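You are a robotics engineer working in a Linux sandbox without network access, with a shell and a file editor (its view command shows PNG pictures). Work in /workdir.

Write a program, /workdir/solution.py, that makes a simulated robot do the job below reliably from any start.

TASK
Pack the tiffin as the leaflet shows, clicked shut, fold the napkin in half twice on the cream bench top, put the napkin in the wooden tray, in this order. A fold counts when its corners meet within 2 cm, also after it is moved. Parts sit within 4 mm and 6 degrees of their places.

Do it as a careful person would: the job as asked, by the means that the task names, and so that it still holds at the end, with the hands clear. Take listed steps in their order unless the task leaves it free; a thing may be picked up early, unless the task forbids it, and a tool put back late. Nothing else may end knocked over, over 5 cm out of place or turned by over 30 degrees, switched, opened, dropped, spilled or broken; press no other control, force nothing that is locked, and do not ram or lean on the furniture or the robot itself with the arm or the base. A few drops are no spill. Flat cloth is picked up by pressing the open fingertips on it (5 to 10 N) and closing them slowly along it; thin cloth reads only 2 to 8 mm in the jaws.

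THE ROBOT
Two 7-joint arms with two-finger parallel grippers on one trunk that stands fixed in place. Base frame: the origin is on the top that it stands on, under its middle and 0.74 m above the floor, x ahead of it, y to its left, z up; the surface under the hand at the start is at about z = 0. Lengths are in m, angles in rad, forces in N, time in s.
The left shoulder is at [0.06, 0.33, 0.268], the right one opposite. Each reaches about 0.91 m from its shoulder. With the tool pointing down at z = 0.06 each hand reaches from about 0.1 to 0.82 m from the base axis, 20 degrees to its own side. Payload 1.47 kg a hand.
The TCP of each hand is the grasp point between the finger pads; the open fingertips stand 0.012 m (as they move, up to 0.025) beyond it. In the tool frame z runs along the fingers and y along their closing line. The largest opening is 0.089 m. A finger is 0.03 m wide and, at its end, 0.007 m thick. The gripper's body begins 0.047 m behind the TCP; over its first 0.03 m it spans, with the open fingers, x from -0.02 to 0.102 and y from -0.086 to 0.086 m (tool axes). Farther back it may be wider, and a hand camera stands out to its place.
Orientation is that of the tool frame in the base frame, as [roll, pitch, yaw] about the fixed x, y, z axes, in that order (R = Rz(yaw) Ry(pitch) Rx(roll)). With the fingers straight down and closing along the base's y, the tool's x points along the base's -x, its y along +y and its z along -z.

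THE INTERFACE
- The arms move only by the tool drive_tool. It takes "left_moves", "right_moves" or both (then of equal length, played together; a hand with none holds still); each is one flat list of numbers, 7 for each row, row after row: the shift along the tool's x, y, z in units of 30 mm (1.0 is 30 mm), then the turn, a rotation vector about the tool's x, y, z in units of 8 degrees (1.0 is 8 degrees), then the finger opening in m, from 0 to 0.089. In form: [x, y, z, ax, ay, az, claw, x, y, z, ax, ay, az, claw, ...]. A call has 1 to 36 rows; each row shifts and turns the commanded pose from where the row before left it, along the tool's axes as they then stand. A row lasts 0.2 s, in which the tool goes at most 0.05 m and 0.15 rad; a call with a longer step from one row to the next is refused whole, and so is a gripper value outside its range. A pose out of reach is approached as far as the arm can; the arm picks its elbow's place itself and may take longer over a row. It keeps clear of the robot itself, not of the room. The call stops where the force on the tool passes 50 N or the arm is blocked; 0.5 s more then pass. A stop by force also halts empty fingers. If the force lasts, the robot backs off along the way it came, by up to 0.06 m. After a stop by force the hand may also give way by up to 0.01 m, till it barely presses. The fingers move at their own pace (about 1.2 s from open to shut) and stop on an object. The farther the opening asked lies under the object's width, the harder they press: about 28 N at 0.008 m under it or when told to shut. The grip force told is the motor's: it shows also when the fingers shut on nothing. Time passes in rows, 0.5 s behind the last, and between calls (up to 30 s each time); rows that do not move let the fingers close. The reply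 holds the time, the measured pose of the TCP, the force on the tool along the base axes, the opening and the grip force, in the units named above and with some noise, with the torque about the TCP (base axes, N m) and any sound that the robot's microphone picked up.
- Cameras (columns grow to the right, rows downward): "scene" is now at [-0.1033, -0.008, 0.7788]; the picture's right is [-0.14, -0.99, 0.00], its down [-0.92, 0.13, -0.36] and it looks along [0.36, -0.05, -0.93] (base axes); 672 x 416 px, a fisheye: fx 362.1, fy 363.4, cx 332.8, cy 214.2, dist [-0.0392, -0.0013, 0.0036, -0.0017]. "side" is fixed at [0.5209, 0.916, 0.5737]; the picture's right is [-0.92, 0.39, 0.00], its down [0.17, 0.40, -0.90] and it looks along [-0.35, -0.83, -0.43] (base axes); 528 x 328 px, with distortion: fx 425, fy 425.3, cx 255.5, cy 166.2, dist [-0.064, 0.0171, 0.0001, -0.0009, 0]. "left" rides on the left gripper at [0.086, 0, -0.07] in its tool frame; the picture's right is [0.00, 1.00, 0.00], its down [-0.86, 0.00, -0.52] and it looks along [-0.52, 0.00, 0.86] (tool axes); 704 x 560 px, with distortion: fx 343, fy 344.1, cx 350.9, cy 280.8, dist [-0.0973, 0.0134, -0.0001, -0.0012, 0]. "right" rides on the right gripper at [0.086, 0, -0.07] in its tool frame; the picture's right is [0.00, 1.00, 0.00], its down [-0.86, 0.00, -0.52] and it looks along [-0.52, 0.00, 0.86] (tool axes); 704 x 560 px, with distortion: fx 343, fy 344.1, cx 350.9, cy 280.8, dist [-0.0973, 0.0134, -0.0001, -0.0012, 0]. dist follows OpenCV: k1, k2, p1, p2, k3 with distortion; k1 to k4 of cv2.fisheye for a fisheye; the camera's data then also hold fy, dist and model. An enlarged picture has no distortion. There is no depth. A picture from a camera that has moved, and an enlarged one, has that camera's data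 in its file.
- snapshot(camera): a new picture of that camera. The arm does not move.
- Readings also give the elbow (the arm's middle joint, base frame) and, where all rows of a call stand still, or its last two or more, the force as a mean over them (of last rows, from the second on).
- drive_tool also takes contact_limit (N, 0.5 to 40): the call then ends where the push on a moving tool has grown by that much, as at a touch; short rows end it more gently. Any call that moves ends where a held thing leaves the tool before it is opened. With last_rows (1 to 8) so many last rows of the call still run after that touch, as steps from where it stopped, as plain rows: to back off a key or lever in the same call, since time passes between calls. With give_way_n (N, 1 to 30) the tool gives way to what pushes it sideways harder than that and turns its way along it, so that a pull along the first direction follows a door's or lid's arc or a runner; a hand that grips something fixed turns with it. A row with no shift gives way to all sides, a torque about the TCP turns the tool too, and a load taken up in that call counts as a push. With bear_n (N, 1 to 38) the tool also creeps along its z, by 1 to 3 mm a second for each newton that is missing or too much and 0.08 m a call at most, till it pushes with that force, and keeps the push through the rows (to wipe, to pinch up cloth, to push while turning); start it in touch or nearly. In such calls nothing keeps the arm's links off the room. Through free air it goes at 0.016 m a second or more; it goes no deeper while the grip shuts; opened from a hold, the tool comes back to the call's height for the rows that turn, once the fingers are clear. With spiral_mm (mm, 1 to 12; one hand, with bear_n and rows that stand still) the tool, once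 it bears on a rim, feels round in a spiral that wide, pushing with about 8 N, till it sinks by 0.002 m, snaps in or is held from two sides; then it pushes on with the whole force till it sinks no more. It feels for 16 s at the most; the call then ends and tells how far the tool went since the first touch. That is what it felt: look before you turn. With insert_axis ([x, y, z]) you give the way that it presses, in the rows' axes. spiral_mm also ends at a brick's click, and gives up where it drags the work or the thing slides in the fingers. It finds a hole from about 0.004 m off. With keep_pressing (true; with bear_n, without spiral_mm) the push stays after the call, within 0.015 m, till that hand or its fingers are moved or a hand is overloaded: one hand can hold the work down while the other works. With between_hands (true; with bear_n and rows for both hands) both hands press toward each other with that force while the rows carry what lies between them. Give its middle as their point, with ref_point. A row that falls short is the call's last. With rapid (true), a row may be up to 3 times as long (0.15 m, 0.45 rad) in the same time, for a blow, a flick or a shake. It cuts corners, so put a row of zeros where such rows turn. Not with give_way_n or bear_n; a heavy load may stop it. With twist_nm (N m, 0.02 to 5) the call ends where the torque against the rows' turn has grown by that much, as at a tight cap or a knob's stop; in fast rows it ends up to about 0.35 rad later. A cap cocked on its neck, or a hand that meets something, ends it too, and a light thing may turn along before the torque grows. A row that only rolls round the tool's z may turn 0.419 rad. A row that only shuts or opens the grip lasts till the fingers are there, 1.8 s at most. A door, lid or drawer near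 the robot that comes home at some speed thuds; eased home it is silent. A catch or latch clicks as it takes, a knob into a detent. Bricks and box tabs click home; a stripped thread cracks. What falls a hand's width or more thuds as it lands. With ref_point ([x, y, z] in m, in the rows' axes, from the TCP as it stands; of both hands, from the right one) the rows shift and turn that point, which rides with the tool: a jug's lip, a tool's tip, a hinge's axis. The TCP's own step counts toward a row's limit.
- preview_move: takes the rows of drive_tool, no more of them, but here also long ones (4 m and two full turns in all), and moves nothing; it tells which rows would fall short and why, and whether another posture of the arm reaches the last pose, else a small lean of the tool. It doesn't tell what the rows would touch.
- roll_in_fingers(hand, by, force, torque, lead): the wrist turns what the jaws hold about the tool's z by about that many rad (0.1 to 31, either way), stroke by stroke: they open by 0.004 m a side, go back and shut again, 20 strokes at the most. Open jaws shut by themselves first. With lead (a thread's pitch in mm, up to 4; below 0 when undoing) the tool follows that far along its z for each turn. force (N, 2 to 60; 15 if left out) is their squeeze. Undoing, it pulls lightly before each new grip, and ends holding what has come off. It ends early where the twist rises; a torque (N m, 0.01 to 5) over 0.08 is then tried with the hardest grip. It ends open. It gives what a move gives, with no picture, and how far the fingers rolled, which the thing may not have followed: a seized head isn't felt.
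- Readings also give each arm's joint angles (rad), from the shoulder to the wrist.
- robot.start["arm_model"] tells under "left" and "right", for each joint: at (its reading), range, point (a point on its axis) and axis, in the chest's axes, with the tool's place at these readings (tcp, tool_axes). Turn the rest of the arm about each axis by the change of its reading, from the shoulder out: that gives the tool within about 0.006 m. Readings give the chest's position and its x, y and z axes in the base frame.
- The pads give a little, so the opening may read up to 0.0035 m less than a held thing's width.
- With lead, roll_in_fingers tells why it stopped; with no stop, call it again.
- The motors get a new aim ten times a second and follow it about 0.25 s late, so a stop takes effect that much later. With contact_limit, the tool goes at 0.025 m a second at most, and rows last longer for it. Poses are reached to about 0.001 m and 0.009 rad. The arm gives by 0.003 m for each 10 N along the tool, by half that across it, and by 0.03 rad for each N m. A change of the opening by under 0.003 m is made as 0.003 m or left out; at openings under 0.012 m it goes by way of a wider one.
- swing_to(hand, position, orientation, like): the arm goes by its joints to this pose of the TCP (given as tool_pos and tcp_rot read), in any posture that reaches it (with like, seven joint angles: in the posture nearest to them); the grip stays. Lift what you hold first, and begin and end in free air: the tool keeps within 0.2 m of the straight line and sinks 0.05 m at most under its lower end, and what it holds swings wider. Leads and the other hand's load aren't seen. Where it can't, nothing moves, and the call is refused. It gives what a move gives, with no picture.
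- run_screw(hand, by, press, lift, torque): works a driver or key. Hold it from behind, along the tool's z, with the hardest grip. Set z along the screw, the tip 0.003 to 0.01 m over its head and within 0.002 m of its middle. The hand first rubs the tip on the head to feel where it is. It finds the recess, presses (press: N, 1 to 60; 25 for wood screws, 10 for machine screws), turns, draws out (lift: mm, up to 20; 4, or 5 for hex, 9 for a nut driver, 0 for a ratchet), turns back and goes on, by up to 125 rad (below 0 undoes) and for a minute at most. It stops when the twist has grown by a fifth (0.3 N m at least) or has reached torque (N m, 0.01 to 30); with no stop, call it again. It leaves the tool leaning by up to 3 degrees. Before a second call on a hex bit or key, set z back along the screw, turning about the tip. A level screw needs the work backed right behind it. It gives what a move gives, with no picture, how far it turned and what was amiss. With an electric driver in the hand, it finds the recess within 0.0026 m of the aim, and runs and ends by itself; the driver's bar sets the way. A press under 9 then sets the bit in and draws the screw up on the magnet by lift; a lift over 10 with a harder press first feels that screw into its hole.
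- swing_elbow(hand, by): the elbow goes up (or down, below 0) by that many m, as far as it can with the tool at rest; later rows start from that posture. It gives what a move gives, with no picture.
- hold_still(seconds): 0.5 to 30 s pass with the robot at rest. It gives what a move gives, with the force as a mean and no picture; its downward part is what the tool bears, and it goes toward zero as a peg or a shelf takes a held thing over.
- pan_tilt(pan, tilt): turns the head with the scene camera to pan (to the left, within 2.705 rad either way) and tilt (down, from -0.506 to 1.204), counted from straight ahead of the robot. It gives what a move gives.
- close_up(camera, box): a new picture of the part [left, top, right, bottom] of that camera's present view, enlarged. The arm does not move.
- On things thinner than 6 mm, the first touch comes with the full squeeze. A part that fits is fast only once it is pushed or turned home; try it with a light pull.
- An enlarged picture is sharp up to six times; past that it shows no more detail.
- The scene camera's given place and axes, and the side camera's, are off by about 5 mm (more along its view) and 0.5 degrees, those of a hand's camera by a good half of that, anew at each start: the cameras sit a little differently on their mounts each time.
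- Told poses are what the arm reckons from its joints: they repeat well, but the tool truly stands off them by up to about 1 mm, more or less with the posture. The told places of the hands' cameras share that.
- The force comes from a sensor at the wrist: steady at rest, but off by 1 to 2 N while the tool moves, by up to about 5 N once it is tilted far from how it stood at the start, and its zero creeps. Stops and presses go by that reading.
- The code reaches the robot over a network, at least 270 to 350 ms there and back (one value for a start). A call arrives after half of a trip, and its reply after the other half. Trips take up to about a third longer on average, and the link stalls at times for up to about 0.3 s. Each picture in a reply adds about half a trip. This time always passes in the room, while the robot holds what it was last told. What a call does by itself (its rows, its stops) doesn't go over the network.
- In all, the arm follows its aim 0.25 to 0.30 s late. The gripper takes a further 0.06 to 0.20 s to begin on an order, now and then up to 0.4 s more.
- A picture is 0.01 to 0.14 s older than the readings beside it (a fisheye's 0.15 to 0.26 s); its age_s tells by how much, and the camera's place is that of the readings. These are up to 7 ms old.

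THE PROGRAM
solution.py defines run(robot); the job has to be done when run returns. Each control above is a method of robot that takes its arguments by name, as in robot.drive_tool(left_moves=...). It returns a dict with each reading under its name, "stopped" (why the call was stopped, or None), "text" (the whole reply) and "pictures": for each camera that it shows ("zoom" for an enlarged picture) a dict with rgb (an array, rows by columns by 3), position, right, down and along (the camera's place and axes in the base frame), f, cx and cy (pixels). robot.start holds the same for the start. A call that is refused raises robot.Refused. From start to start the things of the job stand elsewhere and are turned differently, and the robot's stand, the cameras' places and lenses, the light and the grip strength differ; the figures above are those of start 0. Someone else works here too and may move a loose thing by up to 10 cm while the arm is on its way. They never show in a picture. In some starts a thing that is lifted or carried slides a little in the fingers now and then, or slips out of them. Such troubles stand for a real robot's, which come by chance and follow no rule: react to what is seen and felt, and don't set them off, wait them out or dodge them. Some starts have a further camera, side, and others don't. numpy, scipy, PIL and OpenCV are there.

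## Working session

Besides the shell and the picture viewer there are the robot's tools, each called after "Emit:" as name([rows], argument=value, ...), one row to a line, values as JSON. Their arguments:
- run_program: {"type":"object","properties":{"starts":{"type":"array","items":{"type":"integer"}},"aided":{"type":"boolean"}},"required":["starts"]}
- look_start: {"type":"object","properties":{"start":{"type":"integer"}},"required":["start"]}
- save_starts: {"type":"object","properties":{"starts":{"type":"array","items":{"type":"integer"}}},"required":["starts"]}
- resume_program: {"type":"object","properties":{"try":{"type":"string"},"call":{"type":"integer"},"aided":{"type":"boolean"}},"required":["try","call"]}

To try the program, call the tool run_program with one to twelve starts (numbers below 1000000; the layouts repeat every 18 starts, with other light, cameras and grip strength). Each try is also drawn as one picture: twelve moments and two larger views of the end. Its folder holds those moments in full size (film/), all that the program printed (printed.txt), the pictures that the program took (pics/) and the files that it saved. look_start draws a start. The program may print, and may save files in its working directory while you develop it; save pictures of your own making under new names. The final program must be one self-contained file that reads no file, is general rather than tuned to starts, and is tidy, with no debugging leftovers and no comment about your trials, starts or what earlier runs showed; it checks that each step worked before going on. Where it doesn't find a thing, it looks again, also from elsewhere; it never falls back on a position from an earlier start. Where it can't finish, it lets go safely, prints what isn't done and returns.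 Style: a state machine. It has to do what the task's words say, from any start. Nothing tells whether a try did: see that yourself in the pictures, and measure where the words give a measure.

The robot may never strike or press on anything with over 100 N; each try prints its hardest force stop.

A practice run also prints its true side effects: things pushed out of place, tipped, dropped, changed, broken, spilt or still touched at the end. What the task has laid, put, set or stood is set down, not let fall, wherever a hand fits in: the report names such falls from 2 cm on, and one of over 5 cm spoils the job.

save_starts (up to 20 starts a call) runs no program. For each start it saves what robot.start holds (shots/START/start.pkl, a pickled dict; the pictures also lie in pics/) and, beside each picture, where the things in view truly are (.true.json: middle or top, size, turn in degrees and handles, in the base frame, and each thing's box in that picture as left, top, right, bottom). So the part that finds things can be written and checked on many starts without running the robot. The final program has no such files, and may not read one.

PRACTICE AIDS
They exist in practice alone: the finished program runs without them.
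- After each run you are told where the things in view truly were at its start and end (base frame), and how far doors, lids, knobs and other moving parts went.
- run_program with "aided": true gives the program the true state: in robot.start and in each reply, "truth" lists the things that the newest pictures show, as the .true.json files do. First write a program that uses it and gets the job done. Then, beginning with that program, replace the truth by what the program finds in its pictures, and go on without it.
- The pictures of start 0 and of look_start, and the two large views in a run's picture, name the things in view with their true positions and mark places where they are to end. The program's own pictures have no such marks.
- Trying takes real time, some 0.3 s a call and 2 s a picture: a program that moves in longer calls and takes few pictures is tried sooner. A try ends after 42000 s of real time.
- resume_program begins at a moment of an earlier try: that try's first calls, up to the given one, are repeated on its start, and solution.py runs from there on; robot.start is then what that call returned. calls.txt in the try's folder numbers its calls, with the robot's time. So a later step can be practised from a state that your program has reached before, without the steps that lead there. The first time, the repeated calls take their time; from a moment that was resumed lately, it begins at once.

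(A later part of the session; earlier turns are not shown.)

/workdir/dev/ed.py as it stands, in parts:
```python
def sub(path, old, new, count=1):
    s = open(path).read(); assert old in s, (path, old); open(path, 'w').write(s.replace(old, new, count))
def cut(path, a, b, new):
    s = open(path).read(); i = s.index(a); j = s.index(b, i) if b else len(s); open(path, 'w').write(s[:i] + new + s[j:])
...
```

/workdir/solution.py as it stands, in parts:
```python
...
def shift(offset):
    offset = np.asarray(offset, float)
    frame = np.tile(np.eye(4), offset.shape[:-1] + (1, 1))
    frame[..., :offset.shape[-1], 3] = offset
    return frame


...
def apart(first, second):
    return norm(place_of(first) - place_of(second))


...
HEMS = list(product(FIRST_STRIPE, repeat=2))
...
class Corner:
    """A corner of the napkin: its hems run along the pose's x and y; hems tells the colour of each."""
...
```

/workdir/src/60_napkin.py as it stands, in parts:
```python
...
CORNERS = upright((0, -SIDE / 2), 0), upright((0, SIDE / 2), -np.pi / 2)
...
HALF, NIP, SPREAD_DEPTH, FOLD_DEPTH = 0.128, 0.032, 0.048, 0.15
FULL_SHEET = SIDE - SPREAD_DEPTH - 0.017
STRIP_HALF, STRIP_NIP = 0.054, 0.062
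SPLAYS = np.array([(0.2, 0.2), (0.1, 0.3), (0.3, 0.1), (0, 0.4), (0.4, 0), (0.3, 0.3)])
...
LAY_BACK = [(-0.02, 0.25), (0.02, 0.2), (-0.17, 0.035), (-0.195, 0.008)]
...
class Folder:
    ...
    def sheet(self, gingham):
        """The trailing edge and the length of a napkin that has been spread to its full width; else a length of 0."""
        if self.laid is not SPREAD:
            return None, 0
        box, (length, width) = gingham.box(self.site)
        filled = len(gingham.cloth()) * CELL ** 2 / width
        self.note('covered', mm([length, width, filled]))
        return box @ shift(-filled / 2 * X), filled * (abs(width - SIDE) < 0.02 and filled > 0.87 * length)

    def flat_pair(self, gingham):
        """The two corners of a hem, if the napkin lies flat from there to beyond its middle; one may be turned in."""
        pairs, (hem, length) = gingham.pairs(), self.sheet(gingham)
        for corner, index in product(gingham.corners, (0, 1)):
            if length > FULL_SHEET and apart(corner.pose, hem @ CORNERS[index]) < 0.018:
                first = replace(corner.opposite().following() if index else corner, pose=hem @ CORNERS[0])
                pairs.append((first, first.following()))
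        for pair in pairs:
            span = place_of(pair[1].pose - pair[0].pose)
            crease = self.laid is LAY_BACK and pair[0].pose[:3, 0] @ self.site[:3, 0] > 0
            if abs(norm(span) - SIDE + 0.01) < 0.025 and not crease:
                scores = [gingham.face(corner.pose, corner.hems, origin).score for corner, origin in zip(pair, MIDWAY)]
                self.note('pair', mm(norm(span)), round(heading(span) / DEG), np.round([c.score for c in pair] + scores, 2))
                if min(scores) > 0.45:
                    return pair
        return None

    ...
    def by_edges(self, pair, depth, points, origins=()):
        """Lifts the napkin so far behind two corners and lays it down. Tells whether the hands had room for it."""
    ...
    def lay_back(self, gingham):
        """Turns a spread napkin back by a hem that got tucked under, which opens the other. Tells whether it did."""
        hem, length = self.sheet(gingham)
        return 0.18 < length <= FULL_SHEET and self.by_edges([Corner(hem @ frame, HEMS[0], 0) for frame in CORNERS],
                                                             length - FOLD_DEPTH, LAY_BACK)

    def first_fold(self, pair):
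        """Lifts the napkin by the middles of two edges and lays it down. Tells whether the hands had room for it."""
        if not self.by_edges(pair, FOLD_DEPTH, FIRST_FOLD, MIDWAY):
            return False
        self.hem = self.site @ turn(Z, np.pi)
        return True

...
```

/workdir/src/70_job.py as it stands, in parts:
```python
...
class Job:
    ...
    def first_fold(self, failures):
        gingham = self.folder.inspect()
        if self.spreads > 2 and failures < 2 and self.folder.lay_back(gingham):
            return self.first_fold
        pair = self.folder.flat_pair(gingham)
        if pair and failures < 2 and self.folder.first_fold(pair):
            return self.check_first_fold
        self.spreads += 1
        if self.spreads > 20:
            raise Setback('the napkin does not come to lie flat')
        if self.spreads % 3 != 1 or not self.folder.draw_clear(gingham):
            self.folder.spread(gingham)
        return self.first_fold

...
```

```bash
cd /workdir && cat > /tmp/e1.py <<'E'
from ed import *
J='/workdir/src/70_job.py'
sub(N,"box @ shift(-filled / 2 * X), filled * (","box @ shift(-length / 2 * X), length * (")
sub(N,"SPREAD_DEPTH - 0.017\n","SPREAD_DEPTH - 0.012    # a spread napkin that is shorter has a hem tucked under\n")
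sub(N,"""        for corner, index in product(gingham.corners, (0, 1)):
            if length > FULL_SHEET and apart(""","""        if 0 < length < FULL_SHEET:
            return None
        for corner, index in product(gingham.corners, (0, 1)):
            if length and apart(""")
cut(N,"        return 0.18 < length <= FULL_SHEET","    def first_fold",'''        if length < FOLD_DEPTH + 0.04:
            return False
        return self.by_edges([Corner(hem @ frame, HEMS[0], 0) for frame in CORNERS], length - FOLD_DEPTH, LAY_BACK)

''')
sub(J,"""        if self.spreads > 2 and failures < 2 and self.folder.lay_back(gingham):
            return self.first_fold
""","")
sub(J,"""        if self.spreads % 3 != 1 or""","""        if failures < 2 and self.folder.lay_back(gingham):
            return self.first_fold
        if self.spreads % 3 != 1 or""")
E
PYTHONPATH=dev python3 /tmp/e1.py; sed -n '/def sheet/,/def check_strip/p;/def lay_back/,/def first_fold/p' src/60_napkin.py; sed -n '/def first_fold/,/def check_first/p' src/70_job.py; python3 dev/final.py; python3 dev/names.py u; wc solution.py; cat dev/final.py; cp solution.py dev/final_140.py; cp -r src dev/src_140
```

```text
    def sheet(self, gingham):
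        """The trailing edge and the length of a napkin that has been spread to its full width; else a length of 0."""
        if self.laid is not SPREAD:
            return None, 0
        box, (length, width) = gingham.box(self.site)
        filled = len(gingham.cloth()) * CELL ** 2 / width
        self.note('covered', mm([length, width, filled]))
        return box @ shift(-length / 2 * X), length * (abs(width - SIDE) < 0.02 and filled > 0.87 * length)

    def flat_pair(self, gingham):
        """The two corners of a hem, if the napkin lies flat from there to beyond its middle; one may be turned in."""
        pairs, (hem, length) = gingham.pairs(), self.sheet(gingham)
        if 0 < length < FULL_SHEET:
            return None
        for corner, index in product(gingham.corners, (0, 1)):
            if length and apart(corner.pose, hem @ CORNERS[index]) < 0.018:
                first = replace(corner.opposite().following() if index else corner, pose=hem @ CORNERS[0])
                pairs.append((first, first.following()))
        for pair in pairs:
            span = place_of(pair[1].pose - pair[0].pose)
            crease = self.laid is LAY_BACK and pair[0].pose[:3, 0] @ self.site[:3, 0] > 0
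            if abs(norm(span) - SIDE + 0.01) < 0.025 and not crease:
                scores = [gingham.face(corner.pose, corner.hems, origin).score for corner, origin in zip(pair, MIDWAY)]
                self.note('pair', mm(norm(span)), round(heading(span) / DEG), np.round([c.score for c in pair] + scores, 2))
                if min(scores) > 0.45:
                    return pair
        return None

    def check_strip(self):
    def lay_back(self, gingham):
        """Turns a spread napkin back by a hem that got tucked under, which opens the other. Tells whether it did."""
        hem, length = self.sheet(gingham)
        if length < FOLD_DEPTH + 0.04:
            return False
        return self.by_edges([Corner(hem @ frame, HEMS[0], 0) for frame in CORNERS], length - FOLD_DEPTH, LAY_BACK)

    def first_fold(self, pair):
    def first_fold(self, failures):
        gingham = self.folder.inspect()
        pair = self.folder.flat_pair(gingham)
        if pair and failures < 2 and self.folder.first_fold(pair):
            return self.check_first_fold
        self.spreads += 1
        if self.spreads > 20:
            raise Setback('the napkin does not come to lie flat')
        if failures < 2 and self.folder.lay_back(gingham):
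            return self.first_fold
        if self.spreads % 3 != 1 or not self.folder.draw_clear(gingham):
            self.folder.spread(gingham)
        return self.first_fold

    def check_first_fold(self, failures):
unused in settled {'views'}
2989 lines; long: []
unused: []
  2989  18904 157946 solution.py
# src without the notes -> solution.py
import ast, glob, re
lines = [l for p in sorted(glob.glob('/workdir/src/*.py')) for l in open(p).read().splitlines()]
keep = [l for l in lines if not re.match(r'\s*(self\.note\(|off = lambda|self\.last = )', l)]
text = '\n'.join(keep) + '\n'
assert 'note' not in text.replace('noted', '') and 'mm(' not in text, [l for l in keep if 'note' in l or 'mm(' in l]
open('/workdir/solution.py', 'w').write(text)
for f in ast.walk(ast.parse(text)):
    if isinstance(f, ast.FunctionDef):
        names = [n for n in ast.walk(f) if isinstance(n, ast.Name)]
        unused = ({n.id for n in names if isinstance(n.ctx, ast.Store)} | {a.arg for a in f.args.args}) - {n.id for n in names if isinstance(n.ctx, ast.Load)} - {'_', 'self', 'failures', 'eye'}
        if unused: print('unused in', f.name, unused)
print(len(keep), 'lines; long:', [l for l in keep if len(l) > 120])
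```

Emit:
run_program(starts=[216,217,218,220,222,224,226,227,228,230,231,232])

```text
start 216: the program ran to its end; ended at 1248 s after 543 calls; force stops 0; side effects: none; picture: runs/140_start216/film.png
truly, at the start (base frame, m): tiffin carrier middle [0.337, -0.1, 0.077], turned -47.0 degrees; yellow tin middle [0.459, 0.267, 0.029], turned -85.0 degrees; green tin middle [0.467, 0.115, 0.029], turned -90.0 degrees; red tin middle [0.35, 0.235, 0.029], turned -90.0 degrees; pickle pot middle [0.26, 0.272, 0.022], turned -90.0 degrees; steel cover middle [0.35, 0.115, 0.022], turned -90.0 degrees; tiffin spoon middle [0.209, 0.27, 0.066], turned -90.0 degrees; salt pot middle [0.26, 0.208, 0.027], turned -90.0 degrees; pickle lid middle [0.26, 0.145, 0.016], turned 90.0 degrees; carrying handle middle [0.113, 0.155, 0.007], turned -118.0 degrees; salt lid middle [0.26, 0.077, 0.016], turned 90.0 degrees; napkin middle [0.356, -0.279, 0.014], its own corners [[0.338, -0.331, 0.001], [0.257, -0.278, 0.03], [0.316, -0.133, 0.001], [0.498, -0.3, 0.0]], 40% lying open; cream bench top top [0.332, -0.175, 0.0], turned 90.0 degrees; napkin tray top [0.311, -0.555, 0.005], turned -101.0 degrees; yellow chopping board middle [0.352, 0.175, 0.023], turned -90.0 degrees; yellow t-shirt middle [0.63, 0.28, 0.032], its own corners (two of the hem, then the upper outer ends) [[0.551, 0.275, 0.001], [0.623, 0.283, 0.001], [0.679, 0.181, 0.001], [0.575, 0.356, 0.001]], the middle of its top edge [0.714, 0.257, 0.005], 21% lying open
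truly, at the end (base frame, m): tiffin carrier middle [0.412, 0.237, 0.086], turned 180.0 degrees; yellow tin middle [0.421, 0.217, 0.034], turned 140.0 degrees; green tin middle [0.422, 0.216, 0.07], turned 131.0 degrees; red tin middle [0.422, 0.215, 0.106], turned 135.0 degrees; pickle pot middle [0.421, 0.215, 0.103], turned 134.0 degrees; steel cover middle [0.422, 0.215, 0.135], turned 135.0 degrees; tiffin spoon middle [0.353, 0.216, 0.066], turned -90.0 degrees; salt pot middle [0.423, 0.293, 0.031], turned 119.0 degrees; pickle lid middle [0.421, 0.215, 0.112], turned -44.0 degrees; carrying handle middle [0.422, 0.215, 0.173], turned 0.0 degrees; salt lid middle [0.423, 0.293, 0.046], turned -45.0 degrees; napkin middle [0.308, -0.553, 0.008], its own corners [[0.25, -0.474, 0.016], [0.247, -0.471, 0.006], [0.247, -0.467, 0.007], [0.25, -0.468, 0.012]], 26% lying open; cream bench top top [0.332, -0.175, 0.0], turned 90.0 degrees; napkin tray top [0.311, -0.555, 0.005], turned -101.0 degrees
pack: the yellow tin is no longer where it was
Done.

start 217: the program ran to its end; ended at 1121 s after 511 calls; force stops 0; side effects: none; picture: runs/140_start217/film.png
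truly, at the start (base frame, m): tiffin carrier middle [0.271, 0.029, 0.077], turned -91.0 degrees; yellow tin middle [0.462, 0.327, 0.029], turned -92.0 degrees; green tin middle [0.457, 0.207, 0.029], turned -92.0 degrees; red tin middle [0.345, 0.332, 0.029], turned -92.0 degrees; pickle pot middle [0.256, 0.372, 0.022], turned -92.0 degrees; steel cover middle [0.336, 0.185, 0.022], turned 90.0 degrees; tiffin spoon middle [0.205, 0.372, 0.066], turned -92.0 degrees; salt pot middle [0.254, 0.308, 0.027], turned -92.0 degrees; pickle lid middle [0.251, 0.246, 0.016], turned 88.0 degrees; carrying handle middle [0.156, 0.197, 0.014], turned 128.0 degrees; salt lid middle [0.249, 0.178, 0.016], turned 88.0 degrees; napkin middle [0.356, -0.179, 0.014], its own corners [[0.338, -0.231, 0.001], [0.256, -0.178, 0.03], [0.315, -0.033, 0.001], [0.506, -0.215, 0.003]], 41% lying open; cream bench top top [0.332, -0.075, 0.0], turned 90.0 degrees; napkin tray top [0.317, -0.454, 0.005], turned -84.0 degrees; yellow chopping board middle [0.344, 0.272, 0.023], turned -92.0 degrees; leaflet middle [0.603, -0.175, 0.133], turned -87.0 degrees
truly, at the end (base frame, m): tiffin carrier middle [0.408, 0.331, 0.086], turned 178.0 degrees; yellow tin middle [0.417, 0.308, 0.034], turned 176.0 degrees; green tin middle [0.418, 0.308, 0.07], turned 177.0 degrees; red tin middle [0.418, 0.308, 0.106], turned 177.0 degrees; pickle pot middle [0.418, 0.309, 0.102], turned -170.0 degrees; steel cover middle [0.418, 0.31, 0.135], turned -2.0 degrees; tiffin spoon middle [0.349, 0.311, 0.066], turned -92.0 degrees; salt pot middle [0.421, 0.387, 0.031], turned 71.0 degrees; pickle lid middle [0.418, 0.309, 0.112], turned -4.0 degrees; carrying handle middle [0.418, 0.309, 0.173],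 turned -2.0 degrees; salt lid middle [0.421, 0.387, 0.046], turned -19.0 degrees; napkin middle [0.315, -0.471, 0.008], its own corners [[0.235, -0.416, 0.014], [0.228, -0.419, 0.006], [0.227, -0.414, 0.006], [0.232, -0.408, 0.012]], 26% lying open; cream bench top top [0.332, -0.075, 0.0], turned 90.0 degrees; napkin tray top [0.317, -0.454, 0.005], turned -84.0 degrees
Done.

start 218: the program ran to its end; ended at 1197 s after 568 calls; force stops 0; side effects: none; picture: runs/140_start218/film.png
truly, at the start (base frame, m): tiffin carrier middle [0.328, 0.181, 0.077], turned -31.0 degrees; yellow tin middle [0.467, 0.535, 0.029], turned -90.0 degrees; green tin middle [0.467, 0.415, 0.029], turned -90.0 degrees; red tin middle [0.35, 0.535, 0.029], turned -90.0 degrees; pickle pot middle [0.26, 0.572, 0.022], turned -90.0 degrees; steel cover middle [0.35, 0.415, 0.022], turned -90.0 degrees; tiffin spoon middle [0.209, 0.57, 0.066], turned -90.0 degrees; salt pot middle [0.26, 0.508, 0.027], turned -90.0 degrees; pickle lid middle [0.26, 0.445, 0.016], turned 90.0 degrees; carrying handle middle [0.17, 0.498, 0.015], turned 160.0 degrees; salt lid middle [0.26, 0.377, 0.016], turned 90.0 degrees; napkin middle [0.355, 0.018, 0.015], its own corners [[0.338, -0.032, 0.001], [0.257, 0.022, 0.03], [0.318, 0.166, 0.009], [0.483, -0.007, 0.001]], 41% lying open; cream bench top top [0.332, 0.125, 0.0], turned 90.0 degrees; napkin tray top [0.319, -0.227, 0.005], turned -88.0 degrees; leaflet middle [0.598, 0.008, 0.133], turned -87.0 degrees; wooden tray middle [0.319, -0.227, 0.011], turned -88.0 degrees
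truly, at the end (base frame, m): tiffin carrier middle [0.409, 0.536, 0.086], turned -180.0 degrees; yellow tin middle [0.418, 0.514, 0.034], turned 122.0 degrees; green tin middle [0.419, 0.513, 0.07], turned 121.0 degrees; red tin middle [0.42, 0.513, 0.106], turned 124.0 degrees; pickle pot middle [0.419, 0.515, 0.103], turned 103.0 degrees; steel cover middle [0.421, 0.514, 0.135], turned 121.0 degrees; tiffin spoon middle [0.351, 0.515, 0.066], turned -90.0 degrees; salt pot middle [0.419, 0.592, 0.031], turned 106.0 degrees; pickle lid middle [0.419, 0.515, 0.112], turned -74.0 degrees; carrying handle middle [0.42, 0.514, 0.173], turned 0.0 degrees; salt lid middle [0.419, 0.592, 0.046], turned -129.0 degrees; napkin middle [0.314, -0.238, 0.007], its own corners [[0.24, -0.176, 0.018], [0.237, -0.172, 0.006], [0.234, -0.17, 0.007], [0.237, -0.168, 0.009]], 26% lying open; cream bench top top [0.332, 0.125, 0.0], turned 90.0 degrees; napkin tray top [0.319, -0.227, 0.005], turned -88.0 degrees
pack: the yellow tin is no longer where it was
Done.

start 220: the program ran to its end; ended at 1032 s after 516 calls; force stops 0; side effects: tiffin board is still touched; picture: runs/140_start220/film.png
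truly, at the start (base frame, m): tiffin carrier middle [0.328, 0.012, 0.077], turned 55.0 degrees; yellow tin middle [0.467, 0.335, 0.029], turned -90.0 degrees; green tin middle [0.467, 0.215, 0.029], turned -90.0 degrees; red tin middle [0.35, 0.335, 0.029], turned -90.0 degrees; pickle pot middle [0.26, 0.372, 0.022], turned -90.0 degrees; steel cover middle [0.35, 0.215, 0.022], turned -90.0 degrees; tiffin spoon middle [0.209, 0.37, 0.066], turned -90.0 degrees; salt pot middle [0.26, 0.308, 0.027], turned -90.0 degrees; pickle lid middle [0.26, 0.245, 0.016], turned 90.0 degrees; carrying handle middle [0.113, 0.197, 0.007], turned -28.0 degrees; salt lid middle [0.26, 0.177, 0.016], turned 90.0 degrees; napkin middle [0.356, -0.179, 0.015], its own corners [[0.338, -0.231, 0.001], [0.256, -0.178, 0.03], [0.315, -0.034, 0.006], [0.496, -0.2, 0.0]], 40% lying open; cream bench top top [0.332, -0.075, 0.0], turned 90.0 degrees; napkin tray top [0.312, -0.454, 0.005], turned -92.0 degrees; leaflet middle [0.592, -0.15, 0.133], turned -95.0 degrees; yellow chopping board middle [0.352, 0.275, 0.023], turned -90.0 degrees
truly, at the end (base frame, m): tiffin carrier middle [0.398, 0.355, 0.108], turned -174.0 degrees; yellow tin middle [0.396, 0.334, 0.055], turned 60.0 degrees; green tin middle [0.408, 0.333, 0.089], turned 62.0 degrees; red tin middle [0.42, 0.333, 0.123], turned 63.0 degrees; pickle pot middle [0.437, 0.335, 0.113], turned 85.0 degrees; steel cover middle [0.429, 0.333, 0.15], turned 52.0 degrees; tiffin spoon middle [0.312, 0.411, 0.059], turned 52.0 degrees; salt pot middle [0.386, 0.411, 0.052], turned 33.0 degrees; pickle lid middle [0.44, 0.336, 0.122], turned -95.0 degrees; carrying handle middle [0.438, 0.337, 0.187], turned -174.0 degrees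; salt lid middle [0.391, 0.411, 0.066], turned 165.0 degrees; napkin middle [0.355, -0.179, 0.014], its own corners [[0.338, -0.231, 0.001], [0.256, -0.178, 0.03], [0.313, -0.035, 0.001], [0.496, -0.2, 0.0]], 40% lying open; cream bench top top [0.332, -0.075, 0.0], turned 90.0 degrees; napkin tray top [0.312, -0.454, 0.005], turned -92.0 degrees
pack: the arm cannot bring the spoon there
pack: the fingers did not get the spoon
pack: the fingers did not get the spoon
pack: the fingers did not get the spoon
pack: the fingers did not get the spoon
pack: the fingers did not get the spoon
pack: the fingers did not get the spoon
pack: the fingers did not get the spoon
pack: the fingers did not get the spoon
pack: the fingers did not get the spoon
Not done: packing the tiffin, folding the napkin, putting the napkin in the tray

start 222: the program ran to its end; ended at 1179 s after 543 calls; force stops 0; side effects: none; picture: runs/140_start222/film.png
truly, at the start (base frame, m): tiffin carrier middle [0.325, -0.078, 0.077], turned 115.0 degrees; yellow tin middle [0.459, 0.233, 0.029], turned -90.0 degrees; green tin middle [0.458, 0.113, 0.029], turned -90.0 degrees; red tin middle [0.342, 0.266, 0.029], turned 176.0 degrees; pickle pot middle [0.252, 0.271, 0.022], turned -90.0 degrees; steel cover middle [0.341, 0.114, 0.022], turned -90.0 degrees; tiffin spoon middle [0.201, 0.27, 0.066], turned -90.0 degrees; salt pot middle [0.224, 0.213, 0.027], turned 171.0 degrees; pickle lid middle [0.252, 0.144, 0.016], turned 90.0 degrees; carrying handle middle [0.146, 0.168, 0.007], turned 102.0 degrees; salt lid middle [0.251, 0.076, 0.016], turned 90.0 degrees; napkin middle [0.355, -0.281, 0.014], its own corners [[0.338, -0.331, 0.001], [0.257, -0.277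, 0.03], [0.315, -0.147, 0.022], [0.478, -0.305, 0.001]], 39% lying open; cream bench top top [0.332, -0.175, 0.0], turned 90.0 degrees; napkin tray top [0.26, -0.611, 0.005], turned -93.0 degrees; leaflet middle [0.577, -0.263, 0.133], turned -92.0 degrees; yellow chopping board middle [0.344, 0.174, 0.023], turned -90.0 degrees
truly, at the end (base frame, m): tiffin carrier middle [0.409, 0.232, 0.086], turned -180.0 degrees; yellow tin middle [0.421, 0.212, 0.034], turned -31.0 degrees; green tin middle [0.421, 0.211, 0.07], turned -27.0 degrees; red tin middle [0.42, 0.211, 0.106], turned -125.0 degrees; pickle pot middle [0.421, 0.211, 0.102], turned -45.0 degrees; steel cover middle [0.419, 0.21, 0.135], turned -30.0 degrees; tiffin spoon middle [0.351, 0.211, 0.066], turned -90.0 degrees; salt pot middle [0.42, 0.29, 0.031], turned -102.0 degrees; pickle lid middle [0.421, 0.211, 0.112], turned 152.0 degrees; carrying handle middle [0.42, 0.211, 0.173], turned -180.0 degrees; salt lid middle [0.42, 0.29, 0.046], turned 150.0 degrees; napkin middle [0.258, -0.62, 0.008], its own corners [[0.192, -0.549, 0.016], [0.189, -0.546, 0.006], [0.19, -0.54, 0.006], [0.193, -0.54, 0.012]], 26% lying open; cream bench top top [0.332, -0.175, 0.0], turned 90.0 degrees; napkin tray top [0.26, -0.611, 0.005], turned -93.0 degrees
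pack: it slipped out of the fingers
Done.

start 224: the program ran to its end; ended at 1235 s after 569 calls; force stops 0; side effects: none; picture: runs/140_start224/film.png
truly, at the start (base frame, m): tiffin carrier middle [0.311, 0.247, 0.077], turned 177.0 degrees; yellow tin middle [0.456, 0.579, 0.029], turned -6.0 degrees; green tin middle [0.466, 0.393, 0.029], turned -22.0 degrees; red tin middle [0.337, 0.558, 0.029], turned -2.0 degrees; pickle pot middle [0.25, 0.57, 0.022], turned -88.0 degrees; steel cover middle [0.346, 0.416, 0.022], turned -88.0 degrees; tiffin spoon middle [0.199, 0.566, 0.066], turned -88.0 degrees; salt pot middle [0.253, 0.506, 0.027], turned -88.0 degrees; pickle lid middle [0.255, 0.443, 0.016], turned 92.0 degrees; carrying handle middle [0.112, 0.441, 0.007], turned -34.0 degrees; salt lid middle [0.257, 0.375, 0.016], turned 92.0 degrees; napkin middle [0.355, 0.021, 0.014], its own corners [[0.338, -0.031, 0.001], [0.256, 0.022, 0.03], [0.315, 0.167, 0.001], [0.493, 0.004, 0.0]], 40% lying open; cream bench top top [0.332, 0.125, 0.0], turned 90.0 degrees; napkin tray top [0.315, -0.224, 0.005], turned -90.0 degrees; leaflet middle [0.579, 0.043, 0.133], turned -85.0 degrees; red tape gun middle [0.241, 0.939, 0.029], turned 10.0 degrees
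truly, at the end (base frame, m): tiffin carrier middle [0.403, 0.54, 0.086], turned -178.0 degrees; yellow tin middle [0.416, 0.518, 0.034], turned -8.0 degrees; green tin middle [0.417, 0.519, 0.07], turned -21.0 degrees; red tin middle [0.415, 0.52, 0.106], turned 0.0 degrees; pickle pot middle [0.415, 0.52, 0.102], turned -87.0 degrees; steel cover middle [0.414, 0.52, 0.135], turned -88.0 degrees; tiffin spoon middle [0.345, 0.518, 0.066], turned -88.0 degrees; salt pot middle [0.412, 0.597, 0.031], turned -87.0 degrees; pickle lid middle [0.415, 0.52, 0.112], turned 93.0 degrees; carrying handle middle [0.415, 0.519, 0.173], turned 2.0 degrees; salt lid middle [0.412, 0.597, 0.046], turned 95.0 degrees; napkin middle [0.313, -0.221, 0.008], its own corners [[0.24, -0.159, 0.018], [0.24, -0.152, 0.006], [0.237, -0.15, 0.007], [0.239, -0.151, 0.013]], 26% lying open; cream bench top top [0.332, 0.125, 0.0], turned 90.0 degrees; napkin tray top [0.315, -0.224, 0.005], turned -90.0 degrees
pack: the green tin met something on its way down
pack: the fingers did not get the salt pot
pack: the salt pot is no longer where it was
Done.

start 226: the program ran to its end; ended at 1121 s after 514 calls; force stops 0; side effects: none; picture: runs/140_start226/film.png
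truly, at the start (base frame, m): tiffin carrier middle [0.357, 0.013, 0.077], turned -10.0 degrees; yellow tin middle [0.46, 0.382, 0.029], turned 92.0 degrees; green tin middle [0.449, 0.24, 0.029], turned 91.0 degrees; red tin middle [0.348, 0.334, 0.029], turned -89.0 degrees; pickle pot middle [0.258, 0.37, 0.022], turned -89.0 degrees; steel cover middle [0.349, 0.214, 0.022], turned -89.0 degrees; tiffin spoon middle [0.207, 0.368, 0.066], turned -89.0 degrees; salt pot middle [0.258, 0.306, 0.027], turned -89.0 degrees; pickle lid middle [0.259, 0.243, 0.016], turned 91.0 degrees; carrying handle middle [0.129, 0.197, 0.007], turned 31.0 degrees; salt lid middle [0.217, 0.157, 0.016], turned -63.0 degrees; napkin middle [0.356, -0.18, 0.014], its own corners [[0.338, -0.231, 0.001], [0.256, -0.178, 0.03], [0.312, -0.038, 0.012], [0.507, -0.213, 0.0]], 41% lying open; cream bench top top [0.332, -0.075, 0.0], turned 90.0 degrees; napkin tray top [0.308, -0.428, 0.005], turned -84.0 degrees; leaflet middle [0.599, -0.186, 0.133], turned -89.0 degrees; yellow chopping board middle [0.351, 0.274, 0.023], turned -89.0 degrees
truly, at the end (base frame, m): tiffin carrier middle [0.407, 0.336, 0.086], turned -179.0 degrees; yellow tin middle [0.416, 0.313, 0.034], turned -58.0 degrees; green tin middle [0.417, 0.314, 0.07], turned -56.0 degrees; red tin middle [0.417, 0.314, 0.106], turned 121.0 degrees; pickle pot middle [0.416, 0.315, 0.103], turned 124.0 degrees; steel cover middle [0.418, 0.314, 0.135], turned 121.0 degrees; tiffin spoon middle [0.349, 0.314, 0.066], turned -89.0 degrees; salt pot middle [0.416, 0.394, 0.031], turned 46.0 degrees; pickle lid middle [0.416, 0.315, 0.112], turned -103.0 degrees; carrying handle middle [0.418, 0.315, 0.173], turned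 -179.0 degrees; salt lid middle [0.416, 0.394, 0.046], turned 147.0 degrees; napkin middle [0.303, -0.446, 0.008], its own corners [[0.219, -0.398, 0.013], [0.219, -0.391, 0.006], [0.216, -0.389, 0.007], [0.216, -0.389, 0.011]], 26% lying open; cream bench top top [0.332, -0.075, 0.0], turned 90.0 degrees; napkin tray top [0.308, -0.428, 0.005], turned -84.0 degrees
Done.

start 227: the program ran to its end; ended at 1244 s after 570 calls; force stops 0; side effects: none; picture: runs/140_start227/film.png
truly, at the start (base frame, m): tiffin carrier middle [0.324, 0.013, 0.077], turned -7.0 degrees; yellow tin middle [0.467, 0.335, 0.029], turned -90.0 degrees; green tin middle [0.467, 0.215, 0.029], turned -90.0 degrees; red tin middle [0.35, 0.335, 0.029], turned -90.0 degrees; pickle pot middle [0.268, 0.374, 0.022], turned -116.0 degrees; steel cover middle [0.35, 0.215, 0.022], turned -90.0 degrees; tiffin spoon middle [0.209, 0.37, 0.066], turned -90.0 degrees; salt pot middle [0.26, 0.308, 0.027], turned -90.0 degrees; pickle lid middle [0.26, 0.245, 0.016], turned 90.0 degrees; carrying handle middle [0.147, 0.217, 0.013], turned 21.0 degrees; salt lid middle [0.26, 0.177, 0.016], turned 90.0 degrees; napkin middle [0.357, -0.18, 0.014], its own corners [[0.338, -0.231, 0.001], [0.256, -0.178, 0.03], [0.318, -0.038, 0.02], [0.508, -0.217, 0.003]], 42% lying open; cream bench top top [0.332, -0.075, 0.0], turned 90.0 degrees; napkin tray top [0.308, -0.456, 0.005], turned -82.0 degrees; yellow chopping board middle [0.352, 0.275, 0.023], turned -90.0 degrees; leaflet middle [0.602, -0.094, 0.133], turned -87.0 degrees
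truly, at the end (base frame, m): tiffin carrier middle [0.411, 0.337, 0.086], turned 180.0 degrees; yellow tin middle [0.421, 0.317, 0.034], turned 107.0 degrees; green tin middle [0.42, 0.317, 0.07], turned 105.0 degrees; red tin middle [0.421, 0.316, 0.106], turned 105.0 degrees; pickle pot middle [0.422, 0.315, 0.103], turned 67.0 degrees; steel cover middle [0.422, 0.316, 0.135], turned 104.0 degrees; tiffin spoon middle [0.352, 0.316, 0.066], turned -90.0 degrees; salt pot middle [0.422, 0.394, 0.031], turned 29.0 degrees; pickle lid middle [0.422, 0.315, 0.112], turned -76.0 degrees; carrying handle middle [0.421, 0.315, 0.173], turned 180.0 degrees; salt lid middle [0.422, 0.394, 0.046], turned -75.0 degrees; napkin middle [0.305, -0.473, 0.008], its own corners [[0.223, -0.423, 0.017], [0.22, -0.419, 0.006], [0.219, -0.414, 0.007], [0.221, -0.416, 0.009]], 26% lying open; cream bench top top [0.332, -0.075, 0.0], turned 90.0 degrees; napkin tray top [0.308, -0.456, 0.005], turned -82.0 degrees
pack: the green tin does not sit in its place
pack: it slipped out of the fingers
Done.

start 228: the program ran to its end; ended at 1166 s after 544 calls; force stops 0; side effects: none; picture: runs/140_start228/film.png
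truly, at the start (base frame, m): tiffin carrier middle [0.382, 0.0, 0.077], turned 0.0 degrees; yellow tin middle [0.467, 0.335, 0.029], turned -90.0 degrees; green tin middle [0.467, 0.215, 0.029], turned -90.0 degrees; red tin middle [0.35, 0.335, 0.029], turned -90.0 degrees; pickle pot middle [0.266, 0.383, 0.022], turned 99.0 degrees; steel cover middle [0.35, 0.215, 0.022], turned -90.0 degrees; tiffin spoon middle [0.209, 0.37, 0.066], turned -90.0 degrees; salt pot middle [0.24, 0.308, 0.027], turned -13.0 degrees; pickle lid middle [0.26, 0.245, 0.016], turned 90.0 degrees; carrying handle middle [0.142, 0.204, 0.011], turned -7.0 degrees; salt lid middle [0.26, 0.177, 0.016], turned 90.0 degrees; napkin middle [0.356, -0.179, 0.014], its own corners [[0.338, -0.231, 0.001], [0.256, -0.178, 0.03], [0.315, -0.035, 0.001], [0.507, -0.215, 0.002]], 41% lying open; cream bench top top [0.332, -0.075, 0.0], turned 90.0 degrees; napkin tray top [0.326, -0.447, 0.005], turned -89.0 degrees; yellow chopping board middle [0.352, 0.275, 0.023], turned -90.0 degrees; leaflet middle [0.593, -0.118, 0.133], turned -84.0 degrees
truly, at the end (base frame, m): tiffin carrier middle [0.414, 0.338, 0.086], turned -180.0 degrees; yellow tin middle [0.424, 0.314, 0.034], turned 61.0 degrees; green tin middle [0.424, 0.316, 0.07], turned 61.0 degrees; red tin middle [0.424, 0.316, 0.106], turned 58.0 degrees; pickle pot middle [0.424, 0.316, 0.102], turned -129.0 degrees; steel cover middle [0.423, 0.315, 0.135], turned 60.0 degrees; tiffin spoon middle [0.355, 0.317, 0.066], turned -90.0 degrees; salt pot middle [0.424, 0.393, 0.031], turned 122.0 degrees; pickle lid middle [0.424, 0.316, 0.112], turned -122.0 degrees; carrying handle middle [0.425, 0.316, 0.173], turned -179.0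 degrees; salt lid middle [0.424, 0.393, 0.046], turned -120.0 degrees; napkin middle [0.327, -0.445, 0.007], its own corners [[0.253, -0.382, 0.016], [0.253, -0.375, 0.006], [0.25, -0.372, 0.007], [0.252, -0.373, 0.01]], 26% lying open; cream bench top top [0.332, -0.075, 0.0], turned 90.0 degrees; napkin tray top [0.326, -0.447, 0.005], turned -89.0 degrees
pack: the yellow tin is no longer where it was
Done.

start 230: the program ran to its end; ended at 1229 s after 559 calls; force stops 0; side effects: none; picture: runs/140_start230/film.png
truly, at the start (base frame, m): tiffin carrier middle [0.315, 0.199, 0.077], turned -96.0 degrees; yellow tin middle [0.464, 0.562, 0.029], turned 66.0 degrees; green tin middle [0.46, 0.387, 0.029], turned 166.0 degrees; red tin middle [0.35, 0.535, 0.029], turned -90.0 degrees; pickle pot middle [0.26, 0.572, 0.022], turned -90.0 degrees; steel cover middle [0.35, 0.415, 0.022], turned -90.0 degrees; tiffin spoon middle [0.209, 0.57, 0.066], turned -90.0 degrees; salt pot middle [0.26, 0.508, 0.027], turned -90.0 degrees; pickle lid middle [0.26, 0.445, 0.016], turned 90.0 degrees; carrying handle middle [0.108, 0.533, 0.007], turned -109.0 degrees; salt lid middle [0.216, 0.36, 0.016], turned 80.0 degrees; napkin middle [0.356, 0.02, 0.015], its own corners [[0.337, -0.03, 0.001], [0.256, 0.022, 0.029], [0.32, 0.128, 0.048], [0.499, 0.001, 0.0]], 39% lying open; cream bench top top [0.332, 0.125, 0.0], turned 90.0 degrees; napkin tray top [0.308, -0.24, 0.005], turned -87.0 degrees; leaflet middle [0.591, 0.025, 0.133], turned -87.0 degrees; red tape gun middle [0.241, 0.939, 0.029], turned 10.0 degrees
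truly, at the end (base frame, m): tiffin carrier middle [0.407, 0.536, 0.086], turned -180.0 degrees; yellow tin middle [0.419, 0.514, 0.034], turned 24.0 degrees; green tin middle [0.419, 0.513, 0.07], turned 122.0 degrees; red tin middle [0.42, 0.514, 0.106], turned -136.0 degrees; pickle pot middle [0.42, 0.515, 0.102], turned -119.0 degrees; steel cover middle [0.419, 0.515, 0.135], turned -150.0 degrees; tiffin spoon middle [0.349, 0.513, 0.066], turned -90.0 degrees; salt pot middle [0.419, 0.593, 0.031], turned 105.0 degrees; pickle lid middle [0.42, 0.515, 0.112], turned 46.0 degrees; carrying handle middle [0.418, 0.514, 0.173], turned 0.0 degrees; salt lid middle [0.419, 0.593, 0.046], turned 109.0 degrees; napkin middle [0.308, -0.24, 0.008], its own corners [[0.23, -0.181, 0.017], [0.232, -0.174, 0.006], [0.229, -0.172, 0.007], [0.229, -0.172, 0.013]], 25% lying open; cream bench top top [0.332, 0.125, 0.0], turned 90.0 degrees; napkin tray top [0.308, -0.24, 0.005], turned -87.0 degrees
pack: the arm cannot bring the salt lid there
pack: the arm cannot bring the salt lid there
Done.

start 231: the program ran to its end; ended at 1521 s after 687 calls; force stops 1, the hardest at 87 N; side effects: none; picture: runs/140_start231/film.png
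truly, at the start (base frame, m): tiffin carrier middle [0.364, 0.229, 0.077], turned 69.0 degrees; yellow tin middle [0.467, 0.535, 0.029], turned -90.0 degrees; green tin middle [0.467, 0.415, 0.029], turned -90.0 degrees; red tin middle [0.35, 0.535, 0.029], turned -90.0 degrees; pickle pot middle [0.26, 0.572, 0.022], turned -90.0 degrees; steel cover middle [0.35, 0.415, 0.022], turned -90.0 degrees; tiffin spoon middle [0.209, 0.57, 0.066], turned -90.0 degrees; salt pot middle [0.26, 0.508, 0.027], turned -90.0 degrees; pickle lid middle [0.247, 0.419, 0.016], turned 20.0 degrees; carrying handle middle [0.141, 0.475, 0.007], turned 103.0 degrees; salt lid middle [0.224, 0.358, 0.016], turned 88.0 degrees; napkin middle [0.356, 0.019, 0.014], its own corners [[0.338, -0.031, 0.001], [0.256, 0.02, 0.026], [0.322, 0.168, 0.001], [0.48, -0.003, 0.001]], 40% lying open; cream bench top top [0.332, 0.125, 0.0], turned 90.0 degrees; napkin tray top [0.313, -0.199, 0.005], turned -80.0 degrees; leaflet middle [0.58, 0.026, 0.133], turned -91.0 degrees; wooden tray middle [0.313, -0.199, 0.011], turned -80.0 degrees
truly, at the end (base frame, m): tiffin carrier middle [0.463, 0.407, 0.086], turned 164.0 degrees; yellow tin middle [0.43, 0.47, 0.052], turned 5.0 degrees; green tin middle [0.428, 0.507, 0.052], turned 7.0 degrees; red tin middle [0.433, 0.568, 0.044], turned 2.0 degrees; pickle pot middle [0.441, 0.552, 0.035], turned 24.0 degrees; steel cover middle [0.416, 0.607, 0.022], turned 57.0 degrees; tiffin spoon middle [0.508, 0.269, 0.002], turned 69.0 degrees; salt pot middle [0.57, 0.472, 0.019], turned 131.0 degrees; pickle lid middle [0.438, 0.559, 0.029], turned -51.0 degrees; carrying handle middle [0.468, 0.383, 0.173], turned 164.0 degrees; salt lid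 middle [0.557, 0.477, 0.021], turned -103.0 degrees; napkin middle [0.356, 0.019, 0.014], its own corners [[0.338, -0.031, 0.001], [0.256, 0.02, 0.026], [0.322, 0.168, 0.001], [0.48, -0.003, 0.001]], 40% lying open; cream bench top top [0.332, 0.125, 0.0], turned 90.0 degrees; napkin tray top [0.313, -0.199, 0.005], turned -80.0 degrees
pack: it slipped out of the fingers
pack: a move fell short (stopped in row 6 (left hand): the force on the tool passed its limit at 87 N (the readings are from after the stop); the commanded pose is now the measured one)
pack: the fingers did not get the spoon
pack: the fingers did not get the spoon
pack: the fingers did not get the spoon
pack: the fingers did not get the spoon
pack: the spoon is no longer where it was
pack: the arm cannot bring the spoon there
pack: the hands find no way to move the spoon
park: the carrier is no longer where it was
park: the carrier is no longer where it was
park: the carrier is no longer where it was
park: the carrier is no longer where it was
park: the carrier is no longer where it was
park: the carrier is no longer where it was
park: the carrier is no longer where it was
park: the carrier is no longer where it was
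park: the carrier is no longer where it was
park: the carrier is no longer where it was
Not done: packing the tiffin, folding the napkin, putting the napkin in the tray

start 232: the program ran to its end; ended at 1266 s after 575 calls; force stops 0; side effects: none; picture: runs/140_start232/film.png
truly, at the start (base frame, m): tiffin carrier middle [0.352, 0.184, 0.077], turned -24.0 degrees; yellow tin middle [0.467, 0.535, 0.029], turned -90.0 degrees; green tin middle [0.467, 0.415, 0.029], turned -90.0 degrees; red tin middle [0.35, 0.535, 0.029], turned -90.0 degrees; pickle pot middle [0.276, 0.585, 0.022], turned 1.0 degrees; steel cover middle [0.35, 0.415, 0.022], turned -90.0 degrees; tiffin spoon middle [0.209, 0.57, 0.066], turned -90.0 degrees; salt pot middle [0.26, 0.508, 0.027], turned -90.0 degrees; pickle lid middle [0.225, 0.435, 0.016], turned -176.0 degrees; carrying handle middle [0.157, 0.537, 0.012], turned 72.0 degrees; salt lid middle [0.26, 0.377, 0.016], turned 90.0 degrees; napkin middle [0.355, 0.02, 0.015], its own corners [[0.338, -0.032, 0.001], [0.256, 0.022, 0.03], [0.313, 0.16, 0.013], [0.473, 0.014, 0.001]], 39% lying open; cream bench top top [0.332, 0.125, 0.0], turned 90.0 degrees; napkin tray top [0.32, -0.253, 0.005], turned -92.0 degrees; leaflet middle [0.578, 0.037, 0.133], turned -92.0 degrees; red tape gun middle [0.241, 0.939, 0.029], turned 10.0 degrees
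truly, at the end (base frame, m): tiffin carrier middle [0.408, 0.537, 0.086], turned 180.0 degrees; yellow tin middle [0.417, 0.515, 0.034], turned 119.0 degrees; green tin middle [0.418, 0.515, 0.07], turned 121.0 degrees; red tin middle [0.418, 0.515, 0.106], turned 135.0 degrees; pickle pot middle [0.418, 0.515, 0.103], turned -132.0 degrees; steel cover middle [0.419, 0.516, 0.135], turned 135.0 degrees; tiffin spoon middle [0.349, 0.516, 0.066], turned -90.0 degrees; salt pot middle [0.418, 0.592, 0.031], turned 105.0 degrees; pickle lid middle [0.418, 0.515, 0.112], turned 3.0 degrees; carrying handle middle [0.418, 0.515, 0.173], turned 0.0 degrees; salt lid middle [0.418, 0.592, 0.046], turned -135.0 degrees; napkin middle [0.319, -0.255, 0.008], its own corners [[0.252, -0.187, 0.017], [0.249, -0.185, 0.006], [0.245, -0.18, 0.007], [0.245, -0.179, 0.009]], 26% lying open; cream bench top top [0.332, 0.125, 0.0], turned 90.0 degrees; napkin tray top [0.32, -0.253, 0.005], turned -92.0 degrees
pack: the green tin does not sit in its place
pack: it slipped out of the fingers
Done.
```

```bash
cd /workdir; ls runs | tail -15; cat runs/140_start220/printed.txt; echo ----; cat runs/140_start231/printed.txt; ls runs/140_start220 runs/140_start220/film
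```

```text
138_start214
138_start215
139_start214
140_start216
140_start217
140_start218
140_start220
140_start222
140_start224
140_start226
140_start227
140_start228
140_start230
140_start231
140_start232
pack: the arm cannot bring the spoon there
pack: the fingers did not get the spoon
pack: the fingers did not get the spoon
pack: the fingers did not get the spoon
pack: the fingers did not get the spoon
pack: the fingers did not get the spoon
pack: the fingers did not get the spoon
pack: the fingers did not get the spoon
pack: the fingers did not get the spoon
pack: the fingers did not get the spoon
Not done: packing the tiffin, folding the napkin, putting the napkin in the tray
----
pack: it slipped out of the fingers
pack: a move fell short (stopped in row 6 (left hand): the force on the tool passed its limit at 87 N (the readings are from after the stop); the commanded pose is now the measured one)
pack: the fingers did not get the spoon
pack: the fingers did not get the spoon
pack: the fingers did not get the spoon
pack: the fingers did not get the spoon
pack: the spoon is no longer where it was
pack: the arm cannot bring the spoon there
pack: the hands find no way to move the spoon
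park: the carrier is no longer where it was
park: the carrier is no longer where it was
park: the carrier is no longer where it was
park: the carrier is no longer where it was
park: the carrier is no longer where it was
park: the carrier is no longer where it was
park: the carrier is no longer where it was
park: the carrier is no longer where it was
park: the carrier is no longer where it was
park: the carrier is no longer where it was
Not done: packing the tiffin, folding the napkin, putting the napkin in the tray
runs/140_start220:
calls.txt
film
film.png
pics
printed.txt
solution.py

runs/140_start220/film:
00_0s.png
01_51s.png
02_75s.png
03_123s.png
04_178s.png
05_260s.png
06_323s.png
07_447s.png
08_614s.png
09_819s.png
10_914s.png
11_1032s.png
```

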